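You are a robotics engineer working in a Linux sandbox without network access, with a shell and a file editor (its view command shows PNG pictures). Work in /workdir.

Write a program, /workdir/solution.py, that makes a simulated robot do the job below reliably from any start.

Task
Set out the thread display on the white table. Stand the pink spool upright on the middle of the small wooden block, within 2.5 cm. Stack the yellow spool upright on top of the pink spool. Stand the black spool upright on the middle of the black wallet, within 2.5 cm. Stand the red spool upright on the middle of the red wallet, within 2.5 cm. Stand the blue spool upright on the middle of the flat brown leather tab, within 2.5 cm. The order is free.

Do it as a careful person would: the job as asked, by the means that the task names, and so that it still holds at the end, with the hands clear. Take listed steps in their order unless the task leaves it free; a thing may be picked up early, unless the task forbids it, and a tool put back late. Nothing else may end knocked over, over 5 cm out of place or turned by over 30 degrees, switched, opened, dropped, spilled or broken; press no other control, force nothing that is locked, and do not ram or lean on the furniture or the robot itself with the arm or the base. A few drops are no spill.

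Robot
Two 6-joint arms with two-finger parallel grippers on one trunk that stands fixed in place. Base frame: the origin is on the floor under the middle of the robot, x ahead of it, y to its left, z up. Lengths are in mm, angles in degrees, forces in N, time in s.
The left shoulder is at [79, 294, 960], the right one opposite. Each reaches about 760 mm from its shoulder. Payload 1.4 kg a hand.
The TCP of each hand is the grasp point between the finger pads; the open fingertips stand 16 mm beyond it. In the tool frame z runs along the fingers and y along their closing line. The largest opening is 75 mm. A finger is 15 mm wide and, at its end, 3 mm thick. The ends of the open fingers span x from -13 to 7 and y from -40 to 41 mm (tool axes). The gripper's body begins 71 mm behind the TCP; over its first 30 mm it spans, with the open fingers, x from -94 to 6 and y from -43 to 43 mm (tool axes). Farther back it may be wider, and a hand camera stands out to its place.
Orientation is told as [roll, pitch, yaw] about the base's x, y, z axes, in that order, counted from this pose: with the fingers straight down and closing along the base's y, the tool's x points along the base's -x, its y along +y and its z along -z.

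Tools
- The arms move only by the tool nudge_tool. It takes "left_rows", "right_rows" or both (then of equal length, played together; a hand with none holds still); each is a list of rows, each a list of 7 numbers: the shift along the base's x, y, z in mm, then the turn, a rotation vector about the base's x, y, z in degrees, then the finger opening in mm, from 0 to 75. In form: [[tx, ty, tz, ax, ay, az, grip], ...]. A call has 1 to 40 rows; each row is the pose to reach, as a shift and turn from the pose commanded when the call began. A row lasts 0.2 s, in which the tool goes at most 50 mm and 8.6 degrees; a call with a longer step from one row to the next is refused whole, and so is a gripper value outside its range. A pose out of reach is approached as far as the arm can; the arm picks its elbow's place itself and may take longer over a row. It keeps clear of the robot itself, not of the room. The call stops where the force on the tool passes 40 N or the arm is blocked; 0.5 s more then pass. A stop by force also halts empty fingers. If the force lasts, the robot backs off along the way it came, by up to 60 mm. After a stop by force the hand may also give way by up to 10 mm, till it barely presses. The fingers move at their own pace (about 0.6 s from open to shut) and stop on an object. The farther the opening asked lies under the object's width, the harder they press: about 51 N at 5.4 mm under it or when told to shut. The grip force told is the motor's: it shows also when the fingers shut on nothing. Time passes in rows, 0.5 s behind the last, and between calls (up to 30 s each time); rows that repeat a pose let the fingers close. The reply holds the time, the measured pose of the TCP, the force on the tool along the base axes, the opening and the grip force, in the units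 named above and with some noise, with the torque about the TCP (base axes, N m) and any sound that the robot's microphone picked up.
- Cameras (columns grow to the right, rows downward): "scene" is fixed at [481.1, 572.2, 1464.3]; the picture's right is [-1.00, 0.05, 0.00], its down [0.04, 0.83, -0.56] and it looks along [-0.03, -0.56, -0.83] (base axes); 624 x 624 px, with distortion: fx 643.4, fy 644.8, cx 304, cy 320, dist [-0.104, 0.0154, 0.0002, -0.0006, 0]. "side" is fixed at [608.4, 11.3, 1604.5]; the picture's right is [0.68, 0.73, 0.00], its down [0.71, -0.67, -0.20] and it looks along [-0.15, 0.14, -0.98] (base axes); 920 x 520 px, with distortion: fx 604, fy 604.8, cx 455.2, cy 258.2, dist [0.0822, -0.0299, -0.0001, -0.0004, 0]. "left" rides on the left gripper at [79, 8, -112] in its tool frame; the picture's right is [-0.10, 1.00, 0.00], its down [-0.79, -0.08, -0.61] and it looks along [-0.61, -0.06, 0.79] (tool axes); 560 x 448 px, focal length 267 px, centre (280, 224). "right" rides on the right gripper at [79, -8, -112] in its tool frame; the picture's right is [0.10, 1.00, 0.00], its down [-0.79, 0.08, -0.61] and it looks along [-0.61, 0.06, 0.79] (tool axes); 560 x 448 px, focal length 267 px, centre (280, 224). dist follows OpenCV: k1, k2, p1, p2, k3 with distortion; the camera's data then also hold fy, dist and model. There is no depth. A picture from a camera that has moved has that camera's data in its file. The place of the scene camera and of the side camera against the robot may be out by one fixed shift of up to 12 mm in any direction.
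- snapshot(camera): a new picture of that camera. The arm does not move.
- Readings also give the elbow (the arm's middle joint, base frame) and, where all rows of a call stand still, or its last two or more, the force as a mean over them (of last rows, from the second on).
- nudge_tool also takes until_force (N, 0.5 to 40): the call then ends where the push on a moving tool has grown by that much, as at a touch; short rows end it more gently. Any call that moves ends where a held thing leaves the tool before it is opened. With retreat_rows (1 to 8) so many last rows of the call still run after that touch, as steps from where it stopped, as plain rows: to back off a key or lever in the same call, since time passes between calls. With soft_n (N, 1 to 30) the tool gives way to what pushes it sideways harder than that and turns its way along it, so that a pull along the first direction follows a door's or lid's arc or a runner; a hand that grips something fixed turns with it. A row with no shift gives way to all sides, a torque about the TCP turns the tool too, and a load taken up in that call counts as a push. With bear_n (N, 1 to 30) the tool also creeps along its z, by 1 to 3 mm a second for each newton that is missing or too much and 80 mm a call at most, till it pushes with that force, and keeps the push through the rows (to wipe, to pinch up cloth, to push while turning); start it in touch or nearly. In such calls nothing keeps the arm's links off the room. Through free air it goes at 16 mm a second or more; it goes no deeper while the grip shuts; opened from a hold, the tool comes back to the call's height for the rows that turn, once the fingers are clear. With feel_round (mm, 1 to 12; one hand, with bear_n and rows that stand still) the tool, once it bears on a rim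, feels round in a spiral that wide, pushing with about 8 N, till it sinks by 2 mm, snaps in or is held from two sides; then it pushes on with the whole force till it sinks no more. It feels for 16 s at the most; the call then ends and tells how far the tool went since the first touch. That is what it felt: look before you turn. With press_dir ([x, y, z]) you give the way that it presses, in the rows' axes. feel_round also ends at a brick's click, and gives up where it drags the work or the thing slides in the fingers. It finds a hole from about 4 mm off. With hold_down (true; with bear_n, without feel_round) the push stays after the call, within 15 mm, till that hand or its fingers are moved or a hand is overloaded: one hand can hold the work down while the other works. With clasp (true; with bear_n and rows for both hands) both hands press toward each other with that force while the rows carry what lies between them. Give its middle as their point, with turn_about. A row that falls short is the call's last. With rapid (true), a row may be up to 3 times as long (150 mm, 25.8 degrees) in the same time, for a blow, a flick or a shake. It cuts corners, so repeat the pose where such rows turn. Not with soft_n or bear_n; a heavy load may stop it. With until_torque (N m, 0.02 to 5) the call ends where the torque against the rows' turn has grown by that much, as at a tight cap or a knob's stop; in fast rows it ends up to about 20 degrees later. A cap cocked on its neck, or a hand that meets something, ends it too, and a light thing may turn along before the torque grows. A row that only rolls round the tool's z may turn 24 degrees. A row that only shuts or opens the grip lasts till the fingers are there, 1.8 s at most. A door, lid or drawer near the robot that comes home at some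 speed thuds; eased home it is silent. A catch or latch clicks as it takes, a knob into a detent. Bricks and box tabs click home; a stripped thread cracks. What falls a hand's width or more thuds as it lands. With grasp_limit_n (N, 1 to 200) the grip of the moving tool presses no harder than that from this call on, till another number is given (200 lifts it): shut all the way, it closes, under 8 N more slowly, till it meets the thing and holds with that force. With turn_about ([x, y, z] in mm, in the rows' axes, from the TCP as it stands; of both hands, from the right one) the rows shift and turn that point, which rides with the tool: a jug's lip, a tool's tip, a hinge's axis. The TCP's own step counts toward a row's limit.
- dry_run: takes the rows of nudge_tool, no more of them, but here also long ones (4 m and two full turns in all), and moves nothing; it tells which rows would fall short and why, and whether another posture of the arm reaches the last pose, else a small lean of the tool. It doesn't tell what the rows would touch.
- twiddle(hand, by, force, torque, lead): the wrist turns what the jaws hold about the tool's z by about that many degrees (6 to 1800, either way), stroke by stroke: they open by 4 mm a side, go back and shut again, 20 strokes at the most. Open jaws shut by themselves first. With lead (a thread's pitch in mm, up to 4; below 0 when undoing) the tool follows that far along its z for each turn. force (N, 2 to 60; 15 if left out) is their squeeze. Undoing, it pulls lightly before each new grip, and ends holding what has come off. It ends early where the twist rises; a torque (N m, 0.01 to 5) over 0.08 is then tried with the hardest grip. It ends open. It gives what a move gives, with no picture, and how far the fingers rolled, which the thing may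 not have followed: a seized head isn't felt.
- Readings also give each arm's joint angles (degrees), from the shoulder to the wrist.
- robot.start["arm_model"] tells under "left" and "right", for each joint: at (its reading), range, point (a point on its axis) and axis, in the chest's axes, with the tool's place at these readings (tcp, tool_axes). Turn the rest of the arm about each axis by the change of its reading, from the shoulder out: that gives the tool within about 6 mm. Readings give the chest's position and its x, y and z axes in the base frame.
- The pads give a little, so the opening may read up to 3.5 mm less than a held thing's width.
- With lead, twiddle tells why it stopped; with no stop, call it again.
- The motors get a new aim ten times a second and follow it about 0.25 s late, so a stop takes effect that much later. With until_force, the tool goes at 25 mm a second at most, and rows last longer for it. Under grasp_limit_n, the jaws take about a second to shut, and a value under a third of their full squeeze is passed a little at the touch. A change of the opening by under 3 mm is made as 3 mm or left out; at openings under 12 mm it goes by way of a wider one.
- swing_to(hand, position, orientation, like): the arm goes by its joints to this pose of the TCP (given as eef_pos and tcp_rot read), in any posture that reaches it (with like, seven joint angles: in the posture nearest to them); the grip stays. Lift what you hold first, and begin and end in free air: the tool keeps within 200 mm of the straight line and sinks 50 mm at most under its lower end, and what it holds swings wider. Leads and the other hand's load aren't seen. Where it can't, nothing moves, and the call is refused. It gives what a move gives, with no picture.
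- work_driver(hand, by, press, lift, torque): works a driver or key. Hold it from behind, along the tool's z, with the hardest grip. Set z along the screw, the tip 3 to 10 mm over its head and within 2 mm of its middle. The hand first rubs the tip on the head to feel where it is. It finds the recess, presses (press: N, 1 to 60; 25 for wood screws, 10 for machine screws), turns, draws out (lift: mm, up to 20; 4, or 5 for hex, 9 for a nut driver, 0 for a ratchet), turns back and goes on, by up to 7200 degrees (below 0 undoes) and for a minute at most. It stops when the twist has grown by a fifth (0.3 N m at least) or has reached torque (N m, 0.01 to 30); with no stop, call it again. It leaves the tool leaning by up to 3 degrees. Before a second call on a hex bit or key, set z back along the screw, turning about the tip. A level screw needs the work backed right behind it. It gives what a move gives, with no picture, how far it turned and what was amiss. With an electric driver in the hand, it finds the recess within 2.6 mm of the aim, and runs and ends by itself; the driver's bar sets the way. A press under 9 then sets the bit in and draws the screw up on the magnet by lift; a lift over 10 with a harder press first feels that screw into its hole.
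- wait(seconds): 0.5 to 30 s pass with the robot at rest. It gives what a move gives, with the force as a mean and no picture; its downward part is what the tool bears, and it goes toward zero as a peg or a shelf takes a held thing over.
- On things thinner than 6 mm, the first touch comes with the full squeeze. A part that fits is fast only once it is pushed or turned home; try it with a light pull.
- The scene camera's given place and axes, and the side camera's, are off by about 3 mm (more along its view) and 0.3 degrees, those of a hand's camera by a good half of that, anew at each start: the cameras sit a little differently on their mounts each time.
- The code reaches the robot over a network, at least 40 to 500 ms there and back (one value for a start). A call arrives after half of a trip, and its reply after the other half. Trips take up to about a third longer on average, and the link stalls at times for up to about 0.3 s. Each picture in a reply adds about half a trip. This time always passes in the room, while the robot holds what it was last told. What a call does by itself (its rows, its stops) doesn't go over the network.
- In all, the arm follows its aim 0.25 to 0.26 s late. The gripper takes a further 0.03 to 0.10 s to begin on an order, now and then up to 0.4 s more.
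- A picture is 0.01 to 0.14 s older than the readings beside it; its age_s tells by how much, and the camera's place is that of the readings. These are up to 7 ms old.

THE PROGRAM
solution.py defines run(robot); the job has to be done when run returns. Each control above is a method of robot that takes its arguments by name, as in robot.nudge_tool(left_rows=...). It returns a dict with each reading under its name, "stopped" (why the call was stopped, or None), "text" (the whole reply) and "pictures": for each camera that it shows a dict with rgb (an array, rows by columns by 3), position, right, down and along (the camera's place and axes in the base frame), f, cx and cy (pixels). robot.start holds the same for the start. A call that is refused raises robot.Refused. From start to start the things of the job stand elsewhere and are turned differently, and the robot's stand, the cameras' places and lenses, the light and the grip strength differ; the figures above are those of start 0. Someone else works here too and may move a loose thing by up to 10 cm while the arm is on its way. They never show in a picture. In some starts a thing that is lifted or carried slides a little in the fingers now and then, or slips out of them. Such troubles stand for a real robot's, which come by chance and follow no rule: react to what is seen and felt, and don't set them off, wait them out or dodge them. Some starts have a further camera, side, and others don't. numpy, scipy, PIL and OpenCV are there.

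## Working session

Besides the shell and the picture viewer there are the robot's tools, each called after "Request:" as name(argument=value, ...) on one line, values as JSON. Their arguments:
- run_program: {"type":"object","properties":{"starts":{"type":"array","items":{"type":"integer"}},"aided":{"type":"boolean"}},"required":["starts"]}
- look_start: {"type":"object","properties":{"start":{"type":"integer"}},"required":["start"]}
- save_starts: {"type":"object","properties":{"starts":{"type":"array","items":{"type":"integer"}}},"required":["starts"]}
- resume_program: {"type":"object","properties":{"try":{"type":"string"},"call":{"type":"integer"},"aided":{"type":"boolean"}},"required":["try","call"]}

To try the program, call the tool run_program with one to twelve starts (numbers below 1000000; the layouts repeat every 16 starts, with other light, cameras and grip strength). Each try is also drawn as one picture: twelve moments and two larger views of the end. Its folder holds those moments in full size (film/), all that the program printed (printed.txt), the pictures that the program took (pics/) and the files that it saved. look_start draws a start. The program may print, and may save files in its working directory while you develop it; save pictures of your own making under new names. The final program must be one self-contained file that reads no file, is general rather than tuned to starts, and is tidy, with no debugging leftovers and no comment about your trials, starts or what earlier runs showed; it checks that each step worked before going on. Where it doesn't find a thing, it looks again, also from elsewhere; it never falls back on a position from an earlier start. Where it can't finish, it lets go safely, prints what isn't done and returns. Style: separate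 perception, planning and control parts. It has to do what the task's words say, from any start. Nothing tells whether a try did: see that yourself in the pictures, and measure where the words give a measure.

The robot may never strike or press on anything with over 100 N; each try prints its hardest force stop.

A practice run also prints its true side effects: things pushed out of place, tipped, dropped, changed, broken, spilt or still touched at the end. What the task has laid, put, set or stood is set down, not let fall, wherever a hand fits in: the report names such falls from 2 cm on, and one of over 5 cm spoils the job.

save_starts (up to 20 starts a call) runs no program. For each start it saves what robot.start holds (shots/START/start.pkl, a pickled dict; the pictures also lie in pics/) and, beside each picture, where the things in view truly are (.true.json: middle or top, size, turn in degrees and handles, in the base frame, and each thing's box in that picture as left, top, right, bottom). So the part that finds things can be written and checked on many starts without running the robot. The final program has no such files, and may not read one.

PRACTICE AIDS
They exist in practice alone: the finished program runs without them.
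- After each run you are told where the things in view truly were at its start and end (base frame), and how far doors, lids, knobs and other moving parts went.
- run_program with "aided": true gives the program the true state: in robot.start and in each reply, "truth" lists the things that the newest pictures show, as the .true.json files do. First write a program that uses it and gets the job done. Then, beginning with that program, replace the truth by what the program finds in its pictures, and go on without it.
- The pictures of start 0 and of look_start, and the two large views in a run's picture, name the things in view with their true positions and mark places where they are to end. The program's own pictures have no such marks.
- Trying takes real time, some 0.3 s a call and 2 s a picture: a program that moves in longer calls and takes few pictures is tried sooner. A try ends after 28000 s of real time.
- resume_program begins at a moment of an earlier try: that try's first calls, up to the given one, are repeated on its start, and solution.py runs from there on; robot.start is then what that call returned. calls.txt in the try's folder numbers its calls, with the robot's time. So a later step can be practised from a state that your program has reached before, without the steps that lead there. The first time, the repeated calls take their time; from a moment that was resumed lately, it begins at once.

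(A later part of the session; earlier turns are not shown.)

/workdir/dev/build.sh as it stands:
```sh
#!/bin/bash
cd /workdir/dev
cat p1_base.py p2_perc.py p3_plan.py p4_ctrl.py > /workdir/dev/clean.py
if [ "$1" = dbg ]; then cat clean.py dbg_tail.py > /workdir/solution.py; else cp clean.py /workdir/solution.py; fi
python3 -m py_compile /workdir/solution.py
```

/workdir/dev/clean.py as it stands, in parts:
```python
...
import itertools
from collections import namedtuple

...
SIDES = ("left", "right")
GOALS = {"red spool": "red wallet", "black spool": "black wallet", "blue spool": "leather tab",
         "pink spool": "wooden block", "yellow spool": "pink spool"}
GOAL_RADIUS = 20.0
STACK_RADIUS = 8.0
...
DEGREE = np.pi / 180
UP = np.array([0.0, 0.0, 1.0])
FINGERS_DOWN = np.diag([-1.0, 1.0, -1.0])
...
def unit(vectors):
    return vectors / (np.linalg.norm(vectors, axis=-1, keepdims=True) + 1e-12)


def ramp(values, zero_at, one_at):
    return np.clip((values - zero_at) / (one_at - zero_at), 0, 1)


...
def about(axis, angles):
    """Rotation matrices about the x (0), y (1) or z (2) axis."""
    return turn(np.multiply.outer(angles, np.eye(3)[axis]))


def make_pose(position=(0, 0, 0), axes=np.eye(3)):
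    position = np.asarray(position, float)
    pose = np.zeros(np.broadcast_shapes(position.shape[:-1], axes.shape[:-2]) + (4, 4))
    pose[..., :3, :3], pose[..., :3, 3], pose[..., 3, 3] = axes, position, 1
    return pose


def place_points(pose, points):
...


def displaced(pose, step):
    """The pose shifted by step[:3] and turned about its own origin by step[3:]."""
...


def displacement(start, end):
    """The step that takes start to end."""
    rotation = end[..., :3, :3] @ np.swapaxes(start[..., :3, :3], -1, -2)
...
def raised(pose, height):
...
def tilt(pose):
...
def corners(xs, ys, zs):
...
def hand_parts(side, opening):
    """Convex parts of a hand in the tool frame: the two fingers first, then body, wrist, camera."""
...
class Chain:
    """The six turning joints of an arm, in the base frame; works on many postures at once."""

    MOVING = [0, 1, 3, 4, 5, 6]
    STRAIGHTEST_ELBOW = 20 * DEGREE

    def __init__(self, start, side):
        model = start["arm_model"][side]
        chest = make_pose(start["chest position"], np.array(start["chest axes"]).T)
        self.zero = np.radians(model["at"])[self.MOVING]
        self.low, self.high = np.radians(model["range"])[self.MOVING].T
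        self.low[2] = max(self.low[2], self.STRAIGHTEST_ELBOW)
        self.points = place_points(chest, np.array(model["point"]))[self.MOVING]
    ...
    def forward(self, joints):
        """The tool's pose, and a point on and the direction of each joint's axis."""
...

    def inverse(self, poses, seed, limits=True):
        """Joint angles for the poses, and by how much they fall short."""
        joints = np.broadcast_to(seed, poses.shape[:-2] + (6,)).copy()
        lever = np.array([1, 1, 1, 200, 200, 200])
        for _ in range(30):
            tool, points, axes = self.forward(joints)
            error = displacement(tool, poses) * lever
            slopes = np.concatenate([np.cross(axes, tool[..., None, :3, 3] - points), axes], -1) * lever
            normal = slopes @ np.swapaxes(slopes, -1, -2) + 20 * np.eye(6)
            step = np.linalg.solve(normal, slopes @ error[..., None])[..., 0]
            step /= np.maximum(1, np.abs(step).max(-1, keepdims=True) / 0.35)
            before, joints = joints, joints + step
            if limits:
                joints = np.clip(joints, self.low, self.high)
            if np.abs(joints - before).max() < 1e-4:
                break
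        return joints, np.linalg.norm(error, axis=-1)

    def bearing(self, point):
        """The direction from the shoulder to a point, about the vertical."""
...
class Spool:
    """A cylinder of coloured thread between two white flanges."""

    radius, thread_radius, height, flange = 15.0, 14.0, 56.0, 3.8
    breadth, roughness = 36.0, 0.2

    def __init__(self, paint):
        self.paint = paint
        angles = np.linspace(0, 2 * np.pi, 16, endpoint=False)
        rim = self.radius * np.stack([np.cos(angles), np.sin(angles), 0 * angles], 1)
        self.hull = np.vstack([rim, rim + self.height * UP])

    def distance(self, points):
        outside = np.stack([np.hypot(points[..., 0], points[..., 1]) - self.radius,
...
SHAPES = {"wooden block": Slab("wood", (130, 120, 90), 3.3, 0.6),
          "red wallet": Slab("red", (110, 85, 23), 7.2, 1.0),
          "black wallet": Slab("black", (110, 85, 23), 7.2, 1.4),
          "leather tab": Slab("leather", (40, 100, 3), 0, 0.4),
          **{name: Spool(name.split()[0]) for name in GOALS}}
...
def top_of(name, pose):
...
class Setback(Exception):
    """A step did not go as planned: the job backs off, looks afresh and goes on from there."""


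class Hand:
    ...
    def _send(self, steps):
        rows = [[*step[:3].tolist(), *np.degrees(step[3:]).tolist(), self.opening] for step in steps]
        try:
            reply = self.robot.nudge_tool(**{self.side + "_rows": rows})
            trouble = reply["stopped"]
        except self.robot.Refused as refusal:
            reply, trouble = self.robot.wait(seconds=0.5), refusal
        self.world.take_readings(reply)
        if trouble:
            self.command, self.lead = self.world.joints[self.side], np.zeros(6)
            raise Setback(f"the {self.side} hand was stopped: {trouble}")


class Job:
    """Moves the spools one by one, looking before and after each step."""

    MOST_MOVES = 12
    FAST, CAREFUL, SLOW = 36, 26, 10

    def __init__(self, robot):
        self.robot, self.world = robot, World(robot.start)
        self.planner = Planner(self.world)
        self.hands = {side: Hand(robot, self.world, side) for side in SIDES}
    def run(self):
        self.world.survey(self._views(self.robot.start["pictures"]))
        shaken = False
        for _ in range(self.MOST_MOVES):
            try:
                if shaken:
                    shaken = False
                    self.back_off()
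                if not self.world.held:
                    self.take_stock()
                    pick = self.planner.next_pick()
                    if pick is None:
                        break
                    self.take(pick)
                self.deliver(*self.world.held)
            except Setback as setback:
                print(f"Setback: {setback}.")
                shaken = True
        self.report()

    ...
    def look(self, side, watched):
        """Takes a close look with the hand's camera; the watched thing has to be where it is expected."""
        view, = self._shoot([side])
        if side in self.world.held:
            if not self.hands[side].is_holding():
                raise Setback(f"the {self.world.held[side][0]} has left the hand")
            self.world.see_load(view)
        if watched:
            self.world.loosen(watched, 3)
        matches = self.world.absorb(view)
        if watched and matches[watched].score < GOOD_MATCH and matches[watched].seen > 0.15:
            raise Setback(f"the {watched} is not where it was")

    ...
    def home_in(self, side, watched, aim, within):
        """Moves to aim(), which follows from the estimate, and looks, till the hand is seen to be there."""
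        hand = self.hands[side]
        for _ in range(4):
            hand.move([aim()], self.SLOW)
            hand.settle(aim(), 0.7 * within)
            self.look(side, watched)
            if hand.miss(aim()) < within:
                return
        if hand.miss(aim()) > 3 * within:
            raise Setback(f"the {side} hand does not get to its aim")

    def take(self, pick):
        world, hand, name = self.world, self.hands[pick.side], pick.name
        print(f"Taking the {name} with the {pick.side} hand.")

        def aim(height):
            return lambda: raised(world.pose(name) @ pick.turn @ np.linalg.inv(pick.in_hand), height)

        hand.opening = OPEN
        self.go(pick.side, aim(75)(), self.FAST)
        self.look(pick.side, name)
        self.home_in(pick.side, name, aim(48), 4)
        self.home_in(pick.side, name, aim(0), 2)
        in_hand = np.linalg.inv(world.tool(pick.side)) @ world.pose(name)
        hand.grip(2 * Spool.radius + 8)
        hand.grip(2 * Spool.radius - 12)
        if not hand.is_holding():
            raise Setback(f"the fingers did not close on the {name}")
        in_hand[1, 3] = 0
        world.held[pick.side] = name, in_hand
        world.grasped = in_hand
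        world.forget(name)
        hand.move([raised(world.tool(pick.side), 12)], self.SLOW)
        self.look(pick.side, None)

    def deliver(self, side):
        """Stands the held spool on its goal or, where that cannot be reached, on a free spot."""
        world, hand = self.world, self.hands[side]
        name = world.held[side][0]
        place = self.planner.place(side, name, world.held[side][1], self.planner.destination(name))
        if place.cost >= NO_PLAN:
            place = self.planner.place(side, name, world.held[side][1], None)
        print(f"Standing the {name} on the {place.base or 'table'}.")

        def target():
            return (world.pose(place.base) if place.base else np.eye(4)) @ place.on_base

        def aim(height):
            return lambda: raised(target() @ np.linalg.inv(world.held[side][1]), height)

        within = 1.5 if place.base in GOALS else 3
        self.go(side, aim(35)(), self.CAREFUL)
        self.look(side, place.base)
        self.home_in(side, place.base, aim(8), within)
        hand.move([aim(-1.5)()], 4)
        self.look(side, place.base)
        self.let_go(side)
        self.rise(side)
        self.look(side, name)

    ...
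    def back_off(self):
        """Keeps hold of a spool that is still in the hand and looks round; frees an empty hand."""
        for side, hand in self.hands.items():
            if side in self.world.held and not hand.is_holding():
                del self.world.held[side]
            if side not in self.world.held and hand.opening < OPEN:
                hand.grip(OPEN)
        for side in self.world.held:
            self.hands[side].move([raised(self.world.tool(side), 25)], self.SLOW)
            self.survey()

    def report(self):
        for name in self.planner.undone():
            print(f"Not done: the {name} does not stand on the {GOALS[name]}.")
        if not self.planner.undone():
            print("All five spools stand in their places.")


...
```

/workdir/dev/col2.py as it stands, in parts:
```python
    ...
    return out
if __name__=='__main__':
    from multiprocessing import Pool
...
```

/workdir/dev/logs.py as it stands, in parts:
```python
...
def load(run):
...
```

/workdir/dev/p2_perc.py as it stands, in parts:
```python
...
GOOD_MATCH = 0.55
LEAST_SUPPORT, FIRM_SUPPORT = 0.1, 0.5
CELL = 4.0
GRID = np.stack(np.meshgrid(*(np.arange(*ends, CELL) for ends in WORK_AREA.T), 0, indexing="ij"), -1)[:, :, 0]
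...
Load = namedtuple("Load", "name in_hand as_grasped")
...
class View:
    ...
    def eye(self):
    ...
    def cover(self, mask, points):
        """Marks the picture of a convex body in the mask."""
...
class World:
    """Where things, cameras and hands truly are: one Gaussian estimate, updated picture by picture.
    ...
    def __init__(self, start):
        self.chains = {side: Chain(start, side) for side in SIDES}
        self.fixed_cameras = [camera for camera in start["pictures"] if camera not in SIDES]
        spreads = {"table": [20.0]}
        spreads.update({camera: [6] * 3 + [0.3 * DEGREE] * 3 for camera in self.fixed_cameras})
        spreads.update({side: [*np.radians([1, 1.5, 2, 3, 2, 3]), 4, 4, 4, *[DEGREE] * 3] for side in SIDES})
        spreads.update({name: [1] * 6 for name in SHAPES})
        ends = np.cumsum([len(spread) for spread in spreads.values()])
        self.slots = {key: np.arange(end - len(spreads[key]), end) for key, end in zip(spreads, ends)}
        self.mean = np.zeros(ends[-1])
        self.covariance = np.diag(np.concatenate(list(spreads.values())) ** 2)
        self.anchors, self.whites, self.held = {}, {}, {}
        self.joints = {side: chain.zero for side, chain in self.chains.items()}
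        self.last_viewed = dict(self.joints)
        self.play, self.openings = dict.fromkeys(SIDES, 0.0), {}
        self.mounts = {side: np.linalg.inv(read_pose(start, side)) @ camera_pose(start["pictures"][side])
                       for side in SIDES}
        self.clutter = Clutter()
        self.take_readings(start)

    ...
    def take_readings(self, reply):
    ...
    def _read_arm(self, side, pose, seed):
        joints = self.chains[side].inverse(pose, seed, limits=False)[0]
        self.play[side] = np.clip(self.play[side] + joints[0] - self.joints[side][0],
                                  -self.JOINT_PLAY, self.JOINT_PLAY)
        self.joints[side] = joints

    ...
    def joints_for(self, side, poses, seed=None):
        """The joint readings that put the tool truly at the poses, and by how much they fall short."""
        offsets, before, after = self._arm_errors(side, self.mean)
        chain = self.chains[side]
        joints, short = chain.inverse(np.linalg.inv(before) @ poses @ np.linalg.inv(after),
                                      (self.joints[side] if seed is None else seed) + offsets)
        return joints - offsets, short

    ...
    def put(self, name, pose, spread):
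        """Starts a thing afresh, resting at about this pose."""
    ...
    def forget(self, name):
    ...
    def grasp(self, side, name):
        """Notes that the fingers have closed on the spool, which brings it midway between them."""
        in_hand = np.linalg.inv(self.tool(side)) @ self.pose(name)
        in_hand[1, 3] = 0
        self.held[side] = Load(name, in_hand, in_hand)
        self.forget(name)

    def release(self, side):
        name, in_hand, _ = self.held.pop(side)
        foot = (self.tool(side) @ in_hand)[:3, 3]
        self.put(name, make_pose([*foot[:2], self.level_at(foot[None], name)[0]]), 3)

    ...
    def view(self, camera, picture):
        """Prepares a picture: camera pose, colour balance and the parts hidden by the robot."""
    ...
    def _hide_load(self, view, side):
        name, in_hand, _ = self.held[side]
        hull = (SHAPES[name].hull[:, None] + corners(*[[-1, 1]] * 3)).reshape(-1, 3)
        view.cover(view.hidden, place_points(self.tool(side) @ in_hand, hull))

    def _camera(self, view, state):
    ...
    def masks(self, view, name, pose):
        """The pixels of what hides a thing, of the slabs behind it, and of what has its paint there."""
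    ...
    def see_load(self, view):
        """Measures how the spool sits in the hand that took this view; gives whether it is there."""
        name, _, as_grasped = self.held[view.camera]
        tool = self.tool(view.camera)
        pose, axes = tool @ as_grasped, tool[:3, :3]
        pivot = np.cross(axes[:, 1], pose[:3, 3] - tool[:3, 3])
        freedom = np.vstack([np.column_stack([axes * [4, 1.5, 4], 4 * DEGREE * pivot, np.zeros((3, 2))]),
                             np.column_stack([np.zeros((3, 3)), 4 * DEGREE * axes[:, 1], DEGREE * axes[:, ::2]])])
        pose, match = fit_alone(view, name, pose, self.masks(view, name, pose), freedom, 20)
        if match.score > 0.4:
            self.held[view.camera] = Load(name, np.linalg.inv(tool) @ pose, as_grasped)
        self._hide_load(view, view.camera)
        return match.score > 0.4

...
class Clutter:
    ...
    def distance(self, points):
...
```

View /tmp/m.png

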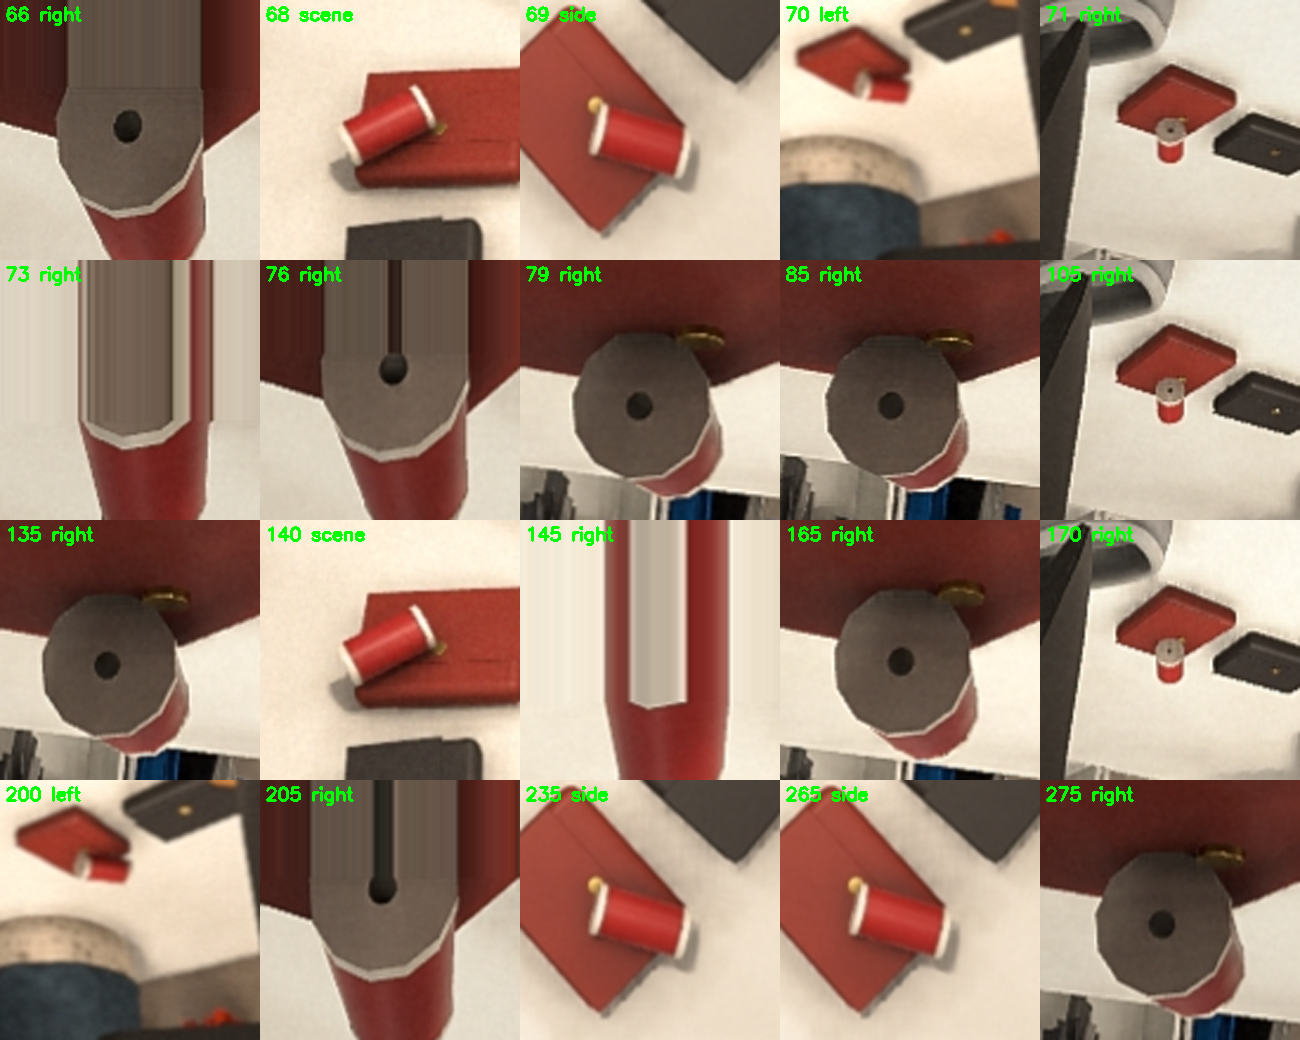

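```bash
cd /workdir/dev && python3 - <<'EOF'
s=open('p1_base.py').read()
s=s.replace("STRAIGHTEST_ELBOW = 20 * DEGREE","STRAIGHTEST_ELBOW = 27 * DEGREE")
s=s.replace('''    def inverse(self, poses, seed, limits=True):
        """Joint angles for the poses, and by how much they fall short."""''','''    def inverse(self, poses, seed, low=-np.inf, high=np.inf):
        """Joint angles between low and high for the poses, and by how much they fall short."""''')
s=s.replace('''            before, joints = joints, joints + step
            if limits:
                joints = np.clip(joints, self.low, self.high)
''','''            before, joints = joints, np.clip(joints + step, low, high)
''')
s=s.replace("GOAL_RADIUS = 20.0","GOAL_RADIUS = 22.0")
s=s.replace('''        self.hull = np.vstack([rim, rim + self.height * UP])
''','''        self.hull = np.vstack([rim, rim + self.height * UP])
        self.end_for_end = make_pose(self.height * UP, about(0, np.pi))
''')
s=s.replace('"""A cylinder of coloured thread between two white flanges."""','"""A cylinder of coloured thread between two white flanges, alike at both ends."""')
open('p1_base.py','w').write(s)
s=open('p2_perc.py').read()
s=s.replace("inverse(pose, seed, limits=False)[0]","inverse(pose, seed)[0]")
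s=s.replace('''                                      (self.joints[side] if seed is None else seed) + offsets)
''','''                                      (self.joints[side] if seed is None else seed) + offsets,
                                      chain.low + offsets, chain.high + offsets)
''')
s=s.replace('''        in_hand = np.linalg.inv(self.tool(side)) @ self.pose(name)
        in_hand[1, 3] = 0
        self.held[side] = Load(name, in_hand, in_hand)
''','''        in_hand = np.linalg.inv(self.tool(side)) @ self.pose(name)
        if in_hand[2, 2] > 0:
            in_hand = in_hand @ SHAPES[name].end_for_end
        axis = unit(in_hand[:3, 2] * [1, 0, 1])
        in_hand = make_pose(in_hand[:3, 3] * [1, 0, 1], np.column_stack([np.cross([0, 1, 0], axis), [0, 1, 0], axis]))
        self.held[side] = Load(name, in_hand, in_hand)
''')
s=s.replace('''    def release(self, side):
        name, in_hand, _ = self.held.pop(side)
        foot = (self.tool(side) @ in_hand)[:3, 3]
''','''    def load_pose(self, side):
        return self.tool(side) @ self.held[side].in_hand

    def release(self, side):
        foot, name = self.load_pose(side)[:3, 3], self.held.pop(side).name
''')
s=s.replace('''        name, in_hand, _ = self.held[side]
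        hull = (SHAPES[name].hull[:, None] + corners(*[[-1, 1]] * 3)).reshape(-1, 3)
        view.cover(view.hidden, place_points(self.tool(side) @ in_hand, hull))
''','''        hull = (SHAPES[self.held[side].name].hull[:, None] + corners(*[[-1, 1]] * 3)).reshape(-1, 3)
        view.cover(view.hidden, place_points(self.load_pose(side), hull))
''')
s=s.replace("LEAST_SUPPORT, FIRM_SUPPORT = 0.1, 0.5","LEAST_SUPPORT, FIRM_SUPPORT = 0.12, 0.5")
s=s.replace("self.masks(view, name, pose), freedom, 20)","self.masks(view, name, pose), freedom, 36)")
open('p2_perc.py','w').write(s)
EOF
cat > p3_plan.py <<'EOF'


# ==================================================================================================
# Planning
# ==================================================================================================

OPEN = 60.0
POOR_PLAN, NO_PLAN = 8.0, 60.0

# The tool is to be at pose(name) @ on_spool.
Pick = namedtuple("Pick", "cost name side on_spool")
# The spool is to be at pose(base) @ on_base; the table is the base None.
Place = namedtuple("Place", "cost base on_base")


def tool_axes(pitch, yaw):
    return about(2, yaw) @ about(1, -pitch) @ FINGERS_DOWN


def is_lying(pose):
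    return tilt(pose) > 45 * DEGREE


def lattice(box, spacing):
    """Points spread over the surface of a body given by its eight corners."""
    points = box.reshape(2, 2, 2, 3)
    for axis in range(3):
        first, last = np.take(points, [0], axis), np.take(points, [-1], axis)
        count = int(np.linalg.norm(last - first, axis=-1).max() / spacing) + 2
        shares = np.linspace(0, 1, count).reshape([-1 if k == axis else 1 for k in range(4)])
        points = first + shares * (last - first)
    surface = np.ones(points.shape[:3], bool)
    surface[1:-1, 1:-1, 1:-1] = False
    return points[surface]


def hand_points(side, opening):
    return np.vstack([lattice(part, 17) for part in hand_parts(side, opening)])


def pressure(values, free_at, full_at):
    """A cost that grows from 0 to 1 between the two values."""
    return ramp(values, free_at, full_at) ** 2


class Planner:
    """Chooses moves, grasps and routes for the world as it is believed to be.

    A grasp is told by its pitch: the lean of the fingers away from the wrist with the spool upright.
    """

    PITCHES = np.radians([14, 22, 30, 38, 45, 50, 54, 57, 60, 63])
    PITCHES_IF_LYING = np.radians([50, 54, 58, -40, -44])
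    YAWS = np.radians(np.arange(-120, 121, 8))

    def __init__(self, world):
        self.world = world

    # ---- what is left to do

    def is_in_place(self, name, pose):
        """Whether the spool, at this pose, is over the middle of its goal."""
        goal = GOALS[name]
        offset = pose[:3, 3] - top_of(goal, self.world.pose(goal))
        return np.linalg.norm(offset[:2]) < (STACK_RADIUS if goal in GOALS else GOAL_RADIUS) and abs(offset[2]) < 8

    def is_done(self, name):
        return (name in self.world.anchors and self.destination(name) is not None
                and not is_lying(self.world.pose(name)) and self.is_in_place(name, self.world.pose(name)))

    def undone(self):
        return [name for name in GOALS if not self.is_done(name)]

    def destination(self, name):
        """The thing that the spool can go onto now, or None if it has to wait on the table."""
        goal = GOALS[name]
        return goal if goal in self.world.anchors and (goal not in GOALS or self.is_done(goal)) else None

    def _bears_another(self, name):
        top = top_of(name, self.world.pose(name))
        return any(other != name and np.linalg.norm(pose[:3, 3] - top) < 20 and pose[2, 3] > Spool.height / 2 + 15
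                   for other, pose in self.world.poses().items() if other in GOALS)

    def next_pick(self, failures):
        """The first easy move to a goal, else the best one, else a move to the table that helps on."""
        free = sorted((name for name in self.undone() if name in self.world.anchors and not self._bears_another(name)),
                      key=lambda name: failures[name])
        picks = []
        for name in free:
            if self.destination(name):
                picks.append(self.pick(name, self.destination(name)))
                if picks[-1].cost < POOR_PLAN:
                    return picks[-1]
        if not any(pick.cost < NO_PLAN for pick in picks):
            picks = [self.pick(name, None) for name in free if self.destination(name)
                     or self.world.pose(name)[2, 3] > Spool.height / 2 or is_lying(self.world.pose(name))]
        return min((pick for pick in picks if pick.cost < NO_PLAN), default=None,
                   key=lambda pick: pick.cost + POOR_PLAN * failures[pick.name])

    # ---- grasps and places

    def pick(self, name, base):
        """The best way to take a spool so that it can then be stood on the base."""
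        pose, best = self.world.pose(name), Pick(np.inf, name, None, None)
        for side in SIDES:
            for pitch in self.PITCHES_IF_LYING if is_lying(pose) else self.PITCHES:
                frames, grasp = self._grasps(side, pose, pitch)
                costs = self._cost(side, frames @ grasp, name) + pressure(abs(pitch - 0.6), 0, 0.6)
                if costs.min() < min(best.cost, NO_PLAN):
                    cost = costs.min() + self.place(side, name, np.linalg.inv(grasp), base).cost
                    if cost < best.cost:
                        best = Pick(cost, name, side, np.linalg.inv(pose) @ frames[costs.argmin()] @ grasp)
        return best

    def _grasps(self, side, pose, pitch):
        """The frames that fit the spool as it rests, and the tool's pose in any of them."""
        if is_lying(pose):
            ends = np.array([pose, pose @ make_pose(Spool.height * UP, about(0, np.pi))])
            axes, away = unit(ends[:, :3, 2] * [1, 1, 0]), np.tile(-np.sign(pitch) * UP, (2, 1))
            frames = make_pose(ends[:, :3, 3], np.stack([away, np.cross(axes, away), axes], -1))
            return frames, make_pose([-7 * np.sign(pitch), 0, 44], tool_axes(pitch, 0))
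        frames = make_pose(pose[:3, 3], about(2, self.world.chains[side].bearing(pose[:3, 3]) + self.YAWS[5:-5]))
        return frames, make_pose([-1.5, 0, np.interp(pitch / DEGREE, [40, 63], [38, 45])], tool_axes(pitch, 0))

    def place(self, side, name, in_hand, base):
        """The best way to stand a spool, held like that, on the base."""
        chain = self.world.chains[side]
        spots, costs = self._spots_on(base, chain) if base else self._free_spots(name)
        heading = np.arctan2(-in_hand[1, 0], in_hand[1, 1])
        leans = np.radians([0, 4, 8] if base and base not in GOALS else [0])
        yaws = chain.bearing(spots)[:, None, None] + self.YAWS[:, None]
        axes = about(2, yaws.ravel()).reshape(*yaws.shape, 3, 3) @ about(1, -leans) @ about(2, -heading)
        poses = make_pose(spots[:, None, None] + np.outer(Spool.radius * np.sin(leans), UP), axes)
        costs = np.broadcast_to(costs[:, None, None] + (leans / (3 * DEGREE)) ** 2, poses.shape[:3]).ravel()
        poses = poses.reshape(-1, 4, 4)
        costs = costs + self._cost(side, poses @ np.linalg.inv(in_hand), name)
        frame = self.world.pose(base) if base else np.eye(4)
        return Place(costs.min(), base, np.linalg.inv(frame) @ poses[costs.argmin()])

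    def _spots_on(self, base, chain):
        """The middle of the base's top, and spots a little nearer to the arm, with their costs."""
        top = top_of(base, self.world.pose(base))
        short = np.array([0.0] if base in GOALS or SHAPES[base].size.min() < 10 else [0, 5, 9, 13, 17])
        return top - np.outer(short, about(2, chain.bearing(top))[:, 0]), (short / 8) ** 3

    def _free_spots(self, name):
        """Spots on the table with the most room round them, with their costs."""
        spots = GRID[::6, ::6].reshape(-1, 3)
        spots = spots[spots[:, 0] > self.world.clutter.front_edge + 40]
        room = np.minimum(self.world.room(spots + UP, [name]), self.world.clutter.distance(spots))
        middle = np.mean([pose[:2, 3] for pose in self.world.poses().values()], axis=0)
        costs = (30 * pressure(room, 60, 20) + 2 * pressure(spots[:, 0], 500, 700)
                 + np.linalg.norm(spots[:, :2] - middle, axis=1) / 150)
        best = np.argsort(costs)[:16]
        return spots[best], costs[best]

    # ---- reach and room

    def _forearm(self, side, joints):
        links = self.world.links(side, joints)
        return links[:, 2:] + np.linspace(0, 1, 8)[:, None] * (links[:, 1:2] - links[:, 2:])

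    def _room_to_other_hand(self, side, points):
        other = SIDES[side == "left"]
        centres = place_points(self.world.tool(other), np.array([[0, 0, -50], [20, 0, -130], [-70, 0, -170]]))
        return np.min([np.linalg.norm(points - centre, axis=-1) for centre in centres], axis=0) - 85

    def _cost(self, side, tools, name):
        """How hard each tool pose is to reach, and how near things come to the hand and its camera's view."""
        world, chain = self.world, self.world.chains[side]
        joints, short = world.joints_for(side, tools)
        costs, reached = np.full(len(tools), np.inf), short < 0.5
        joints, tools = joints[reached], tools[reached]
        hand = place_points(tools, hand_points(side, OPEN))
        sight = place_points(tools, np.outer(np.linspace(0.2, 1, 9), world.mounts[side][:3, 3]))
        room = np.minimum(world.room(hand, [name]).min(-1), world.room(self._forearm(side, joints), [name]).min(-1) - 35)
        slack = np.minimum(joints - chain.low, chain.high - joints)[:, [0, 1, 3, 4, 5]].min(-1)
        costs[reached] = (12 * pressure(joints[:, 2], 50 * DEGREE, chain.low[2]) + 4 * pressure(slack, 10 * DEGREE, 0)
                          + ((joints[:, 3] / 1.2) ** 2 + (joints[:, 5] / 1.6) ** 2)
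                          + 8 * pressure(room, 24, 4) + NO_PLAN * ramp(room, 5, 0)
                          + 4 * pressure(hand[..., 2].min(-1), 22, 4) + NO_PLAN * ramp(hand[..., 2].min(-1), 4, 0)
                          + 8 * pressure(world.room(sight, [name]).min(-1), 20, 0)
                          + 8 * pressure(world.clutter.distance(hand).min(-1), 20, 0)
                          + 20 * pressure(self._room_to_other_hand(side, hand[:, ::5]).min(-1), 40, -20))
        return costs

    # ---- routes

    def lookout(self, side, variant=0):
        """A pose out of the way from which the hand's camera sees the table; variants see it otherwise."""
        way = 1 if side == "left" else -1
        x, y, z, pitch, yaw = [(340, 250, 260, 34, -30), (400, 150, 300, 14, -5), (400, 330, 300, 20, -55)][variant % 3]
        return make_pose([x, way * y, z], tool_axes(pitch * DEGREE, way * yaw * DEGREE))

    def line(self, side, joints, end):
        """Postures that take the tool on a straight line from a posture to the end pose."""
        start = self.world.tool(side, joints)
        step = displacement(start, end)
        shares = np.linspace(0, 1, int(np.linalg.norm(step * [1, 1, 1, 300, 300, 300]) / 8) + 2)
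        return np.vstack([joints, self.world.joints_for(side, displaced(start, np.outer(shares[1:], step)), joints)[0]])

    def route(self, side, end):
        """Legs of postures to the end: straight up, across just high enough to clear everything, and down."""
        world, joints = self.world, self.world.joints[side]
        points = hand_points(side, world.openings[side])
        if side in world.held:
            points = np.vstack([points, place_points(world.held[side].in_hand, SHAPES[world.held[side].name].hull)])
        for level in np.arange(60, 340, 10):
            over_start, over_end = (raised(pose, max(0, level - pose[2, 3])) for pose in (world.tool(side), end))
            up = self.line(side, joints, over_start)
            down = self.line(side, world.joints_for(side, end, world.chains[side].zero)[0], over_end)[::-1]
            across = np.linspace(up[-1], down[0], 30)
            swept = place_points(world.tool(side, across), points)
            if (swept[..., 2].min() > Spool.height + 12 and world.room(swept, []).min() > 22
                    and world.room(self._forearm(side, across), []).min() > 45
                    and world.clutter.distance(swept).min() > 10):
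                break
        return [up, across, down]
EOF
cat > p4_ctrl.py <<'EOF'


# ==================================================================================================
# Control
# ==================================================================================================

class Setback(Exception):
    """A step did not go as planned: the job backs off, looks afresh and goes on from there."""


def miss(pose, aim):
    """How far a pose is off its aim, counting a degree as a millimetre."""
    step = displacement(pose, aim)
    return max(np.linalg.norm(step[:3]), np.linalg.norm(step[3:]) / DEGREE)


class Hand:
    """Takes one arm through postures, making up for the friction in its joints."""

    MOST_ROWS = 39

    def __init__(self, robot, world, side):
        self.robot, self.world, self.side, self.chain = robot, world, side, world.chains[side]
        self.command, self.lead, self.opening = world.joints[side], np.zeros(6), 75.0

    def follow(self, legs, pace):
        """Goes along legs of postures, at up to pace mm a row."""
        path = np.vstack([self._timed(leg, pace) for leg in legs])
        for first in range(0, len(path), self.MOST_ROWS):
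            self._play(path[first:first + self.MOST_ROWS])

    def grip(self, opening):
        self.opening = opening
        self._send(np.zeros((2, 6)))

    def is_holding(self):
        return abs(self.world.openings[self.side] - (2 * Spool.radius - 2)) < 5

    def _timed(self, leg, pace):
        """One posture for each row, easing in and out; a nearly straight elbow has to bend slowly."""
        tools = self.chain.forward(leg)[0]
        steps, bends = displacement(tools[:-1], tools[1:]), np.abs(np.diff(leg, axis=0)) / DEGREE
        rows = np.max([np.linalg.norm(steps[:, :3], axis=1) / pace,
                       np.linalg.norm(steps[:, 3:], axis=1) / DEGREE / (pace / 6), bends.max(1) / 6,
                       bends[:, 2] / np.interp(leg[1:, 2] / DEGREE, [32, 45, 70], [0.6, 1.5, 6])], axis=0)
        times = np.append(0, np.cumsum(rows))
        shares = np.linspace(0, 1, int(1.5 * times[-1]) + 2)[1:]
        return np.column_stack([np.interp(times[-1] * shares ** 2 * (3 - 2 * shares), times, joint) for joint in leg.T])

    def _friction(self, joints):
        """How far each joint trails its command; the shoulder's share grows with the load on it."""
        reach = np.linalg.norm((self.chain.forward(joints)[0][:3, 3] - self.chain.points[0])[:2])
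        return 0.85 * np.radians([0.2, np.interp(reach, [350, 620], [0.52, 0.88]), 0.33, 0.32, 0.24, 0.2])

    def _play(self, path):
        previous = self.world.joints[self.side]
        offset, commands = self.command - previous - self.lead, [self.command]
        for joints in [*path, path[-1]]:
            friction = self._friction(joints)
            self.lead = np.clip(self.lead + 6 * (joints - previous), -friction, friction)
            commands.append(joints + offset + self.lead)
            previous = joints
        poses = self.chain.forward(np.array(commands))[0]
        self.command = commands[-1]
        self._send(displacement(poses[0], poses[1:]))

    def _send(self, steps):
        rows = [[*step[:3].tolist(), *np.degrees(step[3:]).tolist(), self.opening] for step in steps]
        try:
            reply = self.robot.nudge_tool(**{self.side + "_rows": rows})
            trouble = reply["stopped"]
        except self.robot.Refused as refusal:
            reply, trouble = self.robot.wait(seconds=0.5), refusal
        self.world.take_readings(reply)
        if trouble:
            self.command, self.lead = self.world.joints[self.side], np.zeros(6)
            raise Setback(f"the {self.side} hand was stopped: {trouble}")


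class Job:
    """Moves the spools one by one, looking before and after each step."""

    MOST_MOVES = 24
    FAST, CAREFUL, SLOW, GENTLE = 36, 26, 10, 4

    def __init__(self, robot):
        self.robot, self.world = robot, World(robot.start)
        self.planner = Planner(self.world)
        self.hands = {side: Hand(robot, self.world, side) for side in SIDES}
        self.failures, self.shaken = Counter(), False

    def run(self):
        self.world.survey(self._views(self.robot.start["pictures"]))
        for _ in range(self.MOST_MOVES):
            if self.attempt(self.move_a_spool) is False:
                break
        else:
            for _ in range(3):
                if self.attempt(self.wind_up):
                    break
        self.report()

    def attempt(self, step):
        """Gives what the step gives, or None after a setback."""
        try:
            if self.shaken:
                self.shaken = False
                self.back_off()
            return step()
        except Setback as setback:
            print(f"Setback: {setback}.")
            self.shaken = True

    def move_a_spool(self):
        """Gives False when there is nothing more that can be done."""
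        if not self.world.held:
            pick = self.choose()
            if pick is None:
                return False
            self.failures[pick.name] += 1
            self.take(pick)
        self.deliver(*self.world.held)
        return True

    def wind_up(self):
        for side in list(self.world.held):
            self.put_aside(side)
        self.take_stock(0)
        return True

    def report(self):
        for name in self.planner.undone():
            print(f"Not done: the {name} does not stand on the {GOALS[name]}.")
        if not self.planner.undone():
            print("All five spools stand in their places.")

    # ---- looking

    def _views(self, pictures):
        return [self.world.view(camera, pictures[camera])
                for camera in [*self.world.fixed_cameras, *SIDES] if camera in pictures]

    def _shoot(self, cameras):
        return self._views({camera: self.robot.snapshot(camera=camera)["pictures"][camera] for camera in cameras})

    def survey(self):
        self.world.survey(self._shoot([*self.world.fixed_cameras, *SIDES]))

    def take_stock(self, variant):
        for side in sorted(SIDES, key=lambda side: -self.world.tool(side)[0, 3]):
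            self.go(side, self.planner.lookout(side, variant), self.FAST)
        self.survey()

    def choose(self):
        """Finds the things from the lookouts and plans a move; looks from elsewhere if any is missing."""
        self.take_stock(0)
        if len(self.world.anchors) < len(SHAPES):
            for variant in (1, 2):
                self.take_stock(variant)
                if len(self.world.anchors) == len(SHAPES):
                    break
            self.take_stock(0)
        return self.planner.next_pick(self.failures)

    def look(self, side, watched):
        """Takes a close look with the hand's camera; the watched thing has to be where it is expected."""
        if side in self.world.held and not self.hands[side].is_holding():
            raise Setback(f"the {self.world.held[side].name} has left the hand")
        matches = self.world.look(*self._shoot([side]), watched)
        if watched and matches[watched].score < GOOD_MATCH and matches[watched].seen > 0.15:
            self.world.forget(watched)
            raise Setback(f"the {watched} is not where it was")

    # ---- moving

    def go(self, side, pose, pace):
        if miss(self.world.tool(side), pose) > 20:
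            self.hands[side].follow(self.planner.route(side, pose), pace)

    def move(self, side, pose, pace):
        self.hands[side].follow([self.planner.line(side, self.world.joints[side], pose)], pace)

    def rise(self, side, height):
        self.move(side, raised(self.world.tool(side), height), self.SLOW)

    def home_in(self, side, watched, aim, within):
        """Moves to aim(), which follows from the estimate, and looks, till the hand is seen to be there."""
        for _ in range(4):
            for _ in range(4):
                if miss(self.world.tool(side), aim()) > 0.7 * within:
                    self.move(side, aim(), self.SLOW)
            self.look(side, watched)
            if miss(self.world.tool(side), aim()) < within:
                return
        if miss(self.world.tool(side), aim()) > 3 * within:
            raise Setback(f"the {side} hand does not get to its aim")

    def take(self, pick):
        world, hand, name, side = self.world, self.hands[pick.side], pick.name, pick.side
        print(f"Taking the {name} with the {side} hand.")

        def aim(height):
            return lambda: raised(world.pose(name) @ pick.on_spool, height)

        hand.opening = OPEN
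        self.go(side, aim(75)(), self.FAST)
        self.look(side, name)
        self.home_in(side, name, aim(45), 5)
        if is_lying(world.pose(name)):
            self.home_in(side, name, aim(12), 3)
        self.home_in(side, name, aim(0), 2.5)
        hand.grip(2 * Spool.radius + 8)
        hand.grip(2 * Spool.radius - 12)
        if not hand.is_holding():
            raise Setback(f"the fingers did not close on the {name}")
        world.grasp(side, name)
        self.rise(side, 12)
        self.look(side, None)

    def deliver(self, side):
        """Stands the held spool on its goal or, where that cannot be reached, on a free spot."""
        name, in_hand, _ = self.world.held[side]
        self.failures[name] += 1
        place = self.planner.place(side, name, in_hand, self.planner.destination(name))
        if place.cost < NO_PLAN and self.failures[name] % 6:
            self.stand(side, place)
        else:
            self.put_aside(side)

    def put_aside(self, side):
        name, in_hand, _ = self.world.held[side]
        self.stand(side, self.planner.place(side, name, in_hand, None))

    def stand(self, side, place):
        world, (name, planned_hold, _) = self.world, self.world.held[side]
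        print(f"Standing the {name} on the {place.base or 'table'}.")

        def target():
            return (world.pose(place.base) if place.base else np.eye(4)) @ place.on_base

        def aim(height):
            def tool():
                if miss(world.held[side].in_hand, planned_hold) > 8:
                    raise Setback(f"the {name} has slid in the fingers")
                return raised(target() @ np.linalg.inv(world.held[side].in_hand), height)
            return tool

        within = 2 if place.base in GOALS else 5
        self.go(side, aim(38)(), self.CAREFUL)
        self.look(side, place.base)
        self.home_in(side, place.base, aim(12), within)
        self.lower(side, place.base, target)
        if place.base and not self.planner.is_in_place(name, world.load_pose(side)):
            raise Setback(f"the {name} has come down off the middle")
        self.hands[side].grip(2 * Spool.radius + 6)
        world.release(side)
        self.hands[side].grip(OPEN)
        self.rise(side, 55)
        self.look(side, name)

    def lower(self, side, base, target):
        """Lowers the held spool till it is seen to be down; the soft arm then bears on it with a few newtons."""
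        world, hull = self.world, SHAPES[self.world.held[side].name].hull

        def gap():
            return place_points(world.load_pose(side), hull)[:, 2].min() - place_points(target(), hull)[:, 2].min()

        for _ in range(3):
            for _ in range(3):
                if gap() > 0:
                    self.move(side, raised(world.tool(side), -gap() - 3), self.GENTLE)
            self.look(side, base)
            if gap() < 3:
                return
        if gap() > 6:
            raise Setback("the spool does not come down")

    def back_off(self):
        """Keeps hold of a spool that is still in the hand and looks round; frees an empty hand."""
        for side, hand in self.hands.items():
            if side in self.world.held and not hand.is_holding():
                del self.world.held[side]
            if side not in self.world.held and hand.opening < OPEN:
                hand.grip(OPEN)
        for side in self.world.held:
            self.rise(side, 30)
            self.survey()


def run(robot):
    Job(robot).run()
EOF
sed -i 's/^from collections import namedtuple/from collections import Counter, namedtuple/' p1_base.py
cat > t6.py <<'EOF'
# planner test on true layouts
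import sys,os,time,pickle,numpy as np
exec(open('clean.py').read())
import data
np.set_printoptions(suppress=True,precision=1,linewidth=200)
ang=lambda T:'p%.0f y%.0f'%(np.degrees(np.arcsin(np.cross(T[:3,1],UP)@T[:3,2])),np.degrees(np.arctan2(-T[0,1],T[1,1])))
def world(i):
    f='/tmp/w%d.pkl'%i; st=data.start(i); w=World(st)
    if os.path.exists(f): w.mean,w.anchors,w.clutter.__dict__=pickle.load(open(f,'rb'))
    else:
        w.survey([w.view(c,p) for c,p in sorted(st['pictures'].items(),key=lambda x:x[0] in SIDES)]); pickle.dump((w.mean,w.anchors,w.clutter.__dict__),open(f,'wb'))
    P=Planner(w)
    for s in SIDES: w.joints[s]=w.joints_for(s,P.lookout(s))[0]
    return w,P
def one(i):
    w,P=world(i); t=time.time();out=[]
    for k in range(7):
        p=P.next_pick(Counter())
        if p is None: break
        tool=w.pose(p.name)@p.on_spool; ih=np.linalg.inv(p.on_spool); w.forget(p.name)
        q=P.place(p.side,p.name,ih,P.destination(p.name))
        sp=(w.pose(q.base) if q.base else np.eye(4))@q.on_base;t2=sp@np.linalg.inv(ih)
        out.append('%s %s %.1f/%.1f %s>%s e%.0f s%.0f'%(p.name[:4],p.side[0],p.cost-q.cost,q.cost,ang(tool),ang(t2),np.degrees(w.joints_for(p.side,t2)[0][2]),np.linalg.norm(q.on_base[:2,3])))
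        w.put(p.name,make_pose(sp[:3,3]),1)
    print(i,'%.0fs'%(time.time()-t),' | '.join(out),P.undone(),flush=True)
if __name__=='__main__':
    from multiprocessing import Pool
    cv2.setNumThreads(1)
    with Pool(2) as p: p.map(one,map(int,sys.argv[1:]),1)
EOF
export OMP_NUM_THREADS=1; ./build.sh; time python3 t6.py $(seq 0 15)
```

```text
1 6s red  r 0.6/0.0 p54 y14>p54 y17 e51 s0 | blac l 0.2/0.0 p45 y-0>p45 y-9 e54 s0 | blue l 0.0/0.0 p30 y-50>p30 y-49 e80 s0 | pink l 0.1/0.1 p30 y-16>p30 y-3 e94 s0 | yell l 0.0/0.1 p30 y-34>p30 y-3 e90 s0 []
0 6s red  r 2.6/4.4 p60 y29>p64 y14 e43 s9 | blue l 0.0/0.1 p38 y-46>p38 y-43 e65 s0 | pink l 0.1/0.1 p38 y-1>p38 y-4 e86 s0 | yell l 0.1/0.1 p38 y-22>p38 y-4 e82 s0 ['black spool']
3 6s red  r 0.6/0.0 p50 y27>p50 y5 e54 s0 | blac l 0.6/0.0 p50 y5>p50 y-13 e49 s0 | blue l 0.1/0.0 p38 y-37>p38 y-65 e70 s0 | pink l 0.1/0.1 p30 y-27>p30 y-9 e94 s0 | yell l 0.1/0.1 p30 y-37>p30 y-9 e91 s0 []
2 8s red  r 0.8/0.0 p50 y-24>p50 y12 e54 s0 | blac l 1.0/0.4 p57 y29>p57 y-13 e46 s0 | blue l 0.1/0.0 p38 y-54>p38 y-66 e68 s0 | pink l 0.1/0.1 p30 y-34>p30 y-10 e97 s0 | yell l 0.1/0.1 p30 y-46>p30 y-10 e93 s0 []
4 7s red  r 0.2/0.0 p45 y26>p45 y21 e50 s0 | blac r 1.1/2.1 p60 y75>p64 y30 e48 s5 | blue l 0.0/0.1 p38 y-53>p38 y-66 e63 s0 | pink l 0.2/0.1 p38 y-69>p38 y-10 e103 s0 | yell l 0.1/0.0 p38 y-53>p38 y-10 e100 s0 []
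5 7s red  r 0.3/0.0 p45 y19>p45 y15 e55 s0 | blac l 0.4/0.1 p50 y5>p50 y-5 e49 s0 | blue l 0.0/0.1 p38 y-46>p38 y-58 e67 s0 | pink l 0.1/0.2 p30 y-29>p30 y-9 e92 s0 | yell l 0.1/0.0 p38 y-29>p38 y-9 e100 s0 []
6 6s red  r 0.2/0.1 p45 y18>p45 y12 e49 s0 | blac l 0.7/0.3 p57 y5>p57 y6 e48 s5 | blue l 0.1/0.1 p38 y-55>p38 y-59 e65 s0 | pink l 0.1/0.2 p30 y-28>p30 y-10 e92 s0 | yell l 0.1/0.0 p38 y-32>p38 y-10 e100 s0 []
7 8s red  r 0.5/0.0 p50 y21>p50 y13 e57 s0 | blac l 0.6/0.0 p50 y29>p50 y-5 e52 s0 | blue l 0.1/0.1 p38 y-36>p38 y-65 e68 s0 | pink l 0.1/0.1 p30 y-51>p30 y-8 e93 s0 | yell l 0.0/0.1 p30 y-35>p30 y-8 e89 s0 []
8 8s red  r 0.3/0.0 p45 y30>p45 y16 e62 s0 | blac r 1.2/0.3 p60 y78>p60 y26 e49 s5 | blue l 0.2/0.2 p45 y-59>p45 y-62 e60 s0 | pink l 0.1/0.2 p30 y-34>p30 y-16 e90 s0 | yell l 0.1/0.0 p38 y-45>p38 y-16 e97 s0 []
9 8s red  r 0.2/0.0 p45 y39>p45 y17 e51 s0 | blac r 1.1/0.2 p60 y71>p60 y28 e47 s0 | blue l 0.2/0.1 p38 y-56>p38 y-60 e53 s0 | pink l 0.1/0.1 p30 y-33>p30 y-14 e92 s0 | yell l 0.0/0.1 p30 y-42>p30 y-14 e89 s0 []
10 7s red  r 0.3/0.0 p45 y29>p45 y17 e57 s0 | blac l 1.2/0.6 p57 y-7>p57 y-8 e49 s5 | blue l 0.2/0.0 p45 y-40>p45 y-61 e63 s0 | pink l 0.1/0.1 p30 y-30>p30 y-14 e91 s0 | yell l 0.0/0.1 p30 y-38>p30 y-14 e87 s0 []
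11 6s red  r 0.3/0.2 p45 y39>p45 y21 e47 s0 | blac l 0.2/0.0 p45 y-3>p45 y-5 e55 s0 | blue l 0.1/0.1 p38 y-47>p38 y-58 e66 s0 | pink l 0.1/0.2 p30 y-26>p30 y-9 e92 s0 | yell l 0.1/0.0 p38 y-37>p38 y-9 e100 s0 []
12 7s red  r 0.2/0.0 p45 y38>p45 y17 e55 s0 | blac r 0.6/0.2 p57 y64>p57 y28 e47 s0 | blue r 0.0/0.1 p30 y24>p30 y-8 e129 s0 | pink l 0.1/0.1 p30 y-31>p30 y-15 e91 s0 | yell l 0.1/0.0 p38 y-33>p38 y-15 e99 s0 []
13 8s red  r 0.9/0.0 p57 y19>p57 y16 e52 s0 | blac l 1.1/5.5 p60 y-4>p64 y-8 e40 s9 | blue r 0.1/0.1 p30 y50>p30 y14 e111 s0 | pink l 0.1/0.1 p38 y-27>p38 y-13 e84 s0 | yell l 0.0/0.1 p38 y-39>p38 y-13 e80 s0 []
14 7s red  r 0.4/0.0 p50 y-2>p50 y5 e51 s0 | blac l 0.5/0.0 p50 y-14>p50 y-5 e52 s0 | blue l 0.1/0.1 p38 y-55>p38 y-53 e77 s0 | pink l 0.1/0.1 p30 y-35>p30 y-9 e96 s0 | yell l 0.1/0.1 p30 y-46>p30 y-9 e93 s0 []
15 6s red  r 1.2/0.0 p50 y56>p50 y13 e50 s0 | blac l 5.7/0.5 p60 y48>p60 y-1 e47 s5 | blue l 0.1/0.0 p38 y-61>p38 y-66 e68 s0 | pink l 0.1/0.1 p30 y-22>p30 y-9 e95 s0 | yell l 0.0/0.1 p30 y-37>p30 y-9 e91 s0 []
real	2m28.123s
user	4m36.290s
sys	0m1.935s
```

```bash
cd /workdir/dev && export OMP_NUM_THREADS=1 && cat > /tmp/e.py <<'EOF'
import sys; sys.path.insert(0,'/workdir/dev')
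from t6 import *
w,P=world(0); print({k:v[:3,3].round() for k,v in w.poses().items()})
print(P.pick('black spool','black wallet')[:3])
for s in SIDES:
  for pitch in P.PITCHES[4:]:
    fr,g=P._grasps(s,w.pose('black spool'),pitch); c=P._cost(s,fr@g,'black spool'); print(s,np.degrees(pitch),c.min(),P.place(s,'black spool',np.linalg.inv(g),'black wallet').cost)
EOF
python3 /tmp/e.py; cat t1.py
```

```text
{'wooden block': array([603., 265.,  -0.]), 'red wallet': array([724., -26.,   0.]), 'black wallet': array([730., 106.,   0.]), 'leather tab': array([ 492., -106.,   -0.]), 'red spool': array([560., -19.,   0.]), 'black spool': array([ 676., -272.,   15.]), 'blue spool': array([473., -26.,   0.]), 'pink spool': array([473., 175.,  -0.]), 'yellow spool': array([466.,  61.,   0.])}
(inf, 'black spool', None)
left 45.0 inf 9.409266392635583
left 50.0 inf 4.104706625244498
left 54.0 inf 2.0553237416251147
left 57.00000000000001 inf 0.9125717726275456
left 59.99999999999999 inf 0.2587668908650215
left 63.0 inf 0.03621619855523173
right 45.0 inf inf
right 50.0 inf inf
right 54.0 inf inf
right 57.00000000000001 inf inf
right 59.99999999999999 inf inf
right 63.0 inf inf
import sys,time,pickle,importlib,numpy as np,cv2
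src=open('p1_base.py').read()+open('p2_perc.py').read()
exec(src)
import data
from mont import mont
NAME={'block':'wooden block','tab':'leather tab',**{c:c+' spool' for c in ['blue','yellow','pink','red','black']}}
np.set_printoptions(suppress=True,precision=1,linewidth=200)
ims=[]
drop=sys.argv[1].split(',') 
for i in map(int,sys.argv[2:]):
    st=data.start(i)
    for d in drop: st['pictures'].pop(d,None)
    t=time.time();w=World(st);views=[w.view(c,p) for c,p in sorted(st['pictures'].items(),key=lambda x:x[0] in SIDES)]
    w.survey(views);tr={NAME.get(k,k):v for k,v in data.truth(i).items()}
    e={k:(w.pose(k)[:2,3]-v['centre'][:2]) for k,v in tr.items() if k in w.anchors};m=np.median(list(e.values()),0)
    print(i,'%.1fs'%(time.time()-t),'table',w.mean[0].round(1),'shift',m,'worst',max((np.linalg.norm(v-m).round(1),k) for k,v in e.items()),'missing',[k for k in tr if k not in e],[k for k in e if tilt(w.pose(k))>.1])
    if 0: print('     ',' | '.join(k[:7]+' '+' '.join('%d/%d'%tuple(int(9.99*max(0,x)) for x in w.match(v,k,w.pose(k))) for v in views) for k in e))
    c=w.clutter;im=np.dstack([(GRID[...,0]>c.front_edge)*120,(c.gaps==0)*255,(c.gaps==0)*0]).astype(np.uint8)
    for k,p in w.poses().items():
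        fill_hull(tmp:=np.zeros(im.shape[:2],np.uint8),((place_points(p,SHAPES[k].hull)[:,:2]-WORK_AREA[0])/4)[:,::-1]);im[tmp>0]=(0,0,255)
    ims.append(im)
mont(ims,'/tmp/m.png',390,5)
```

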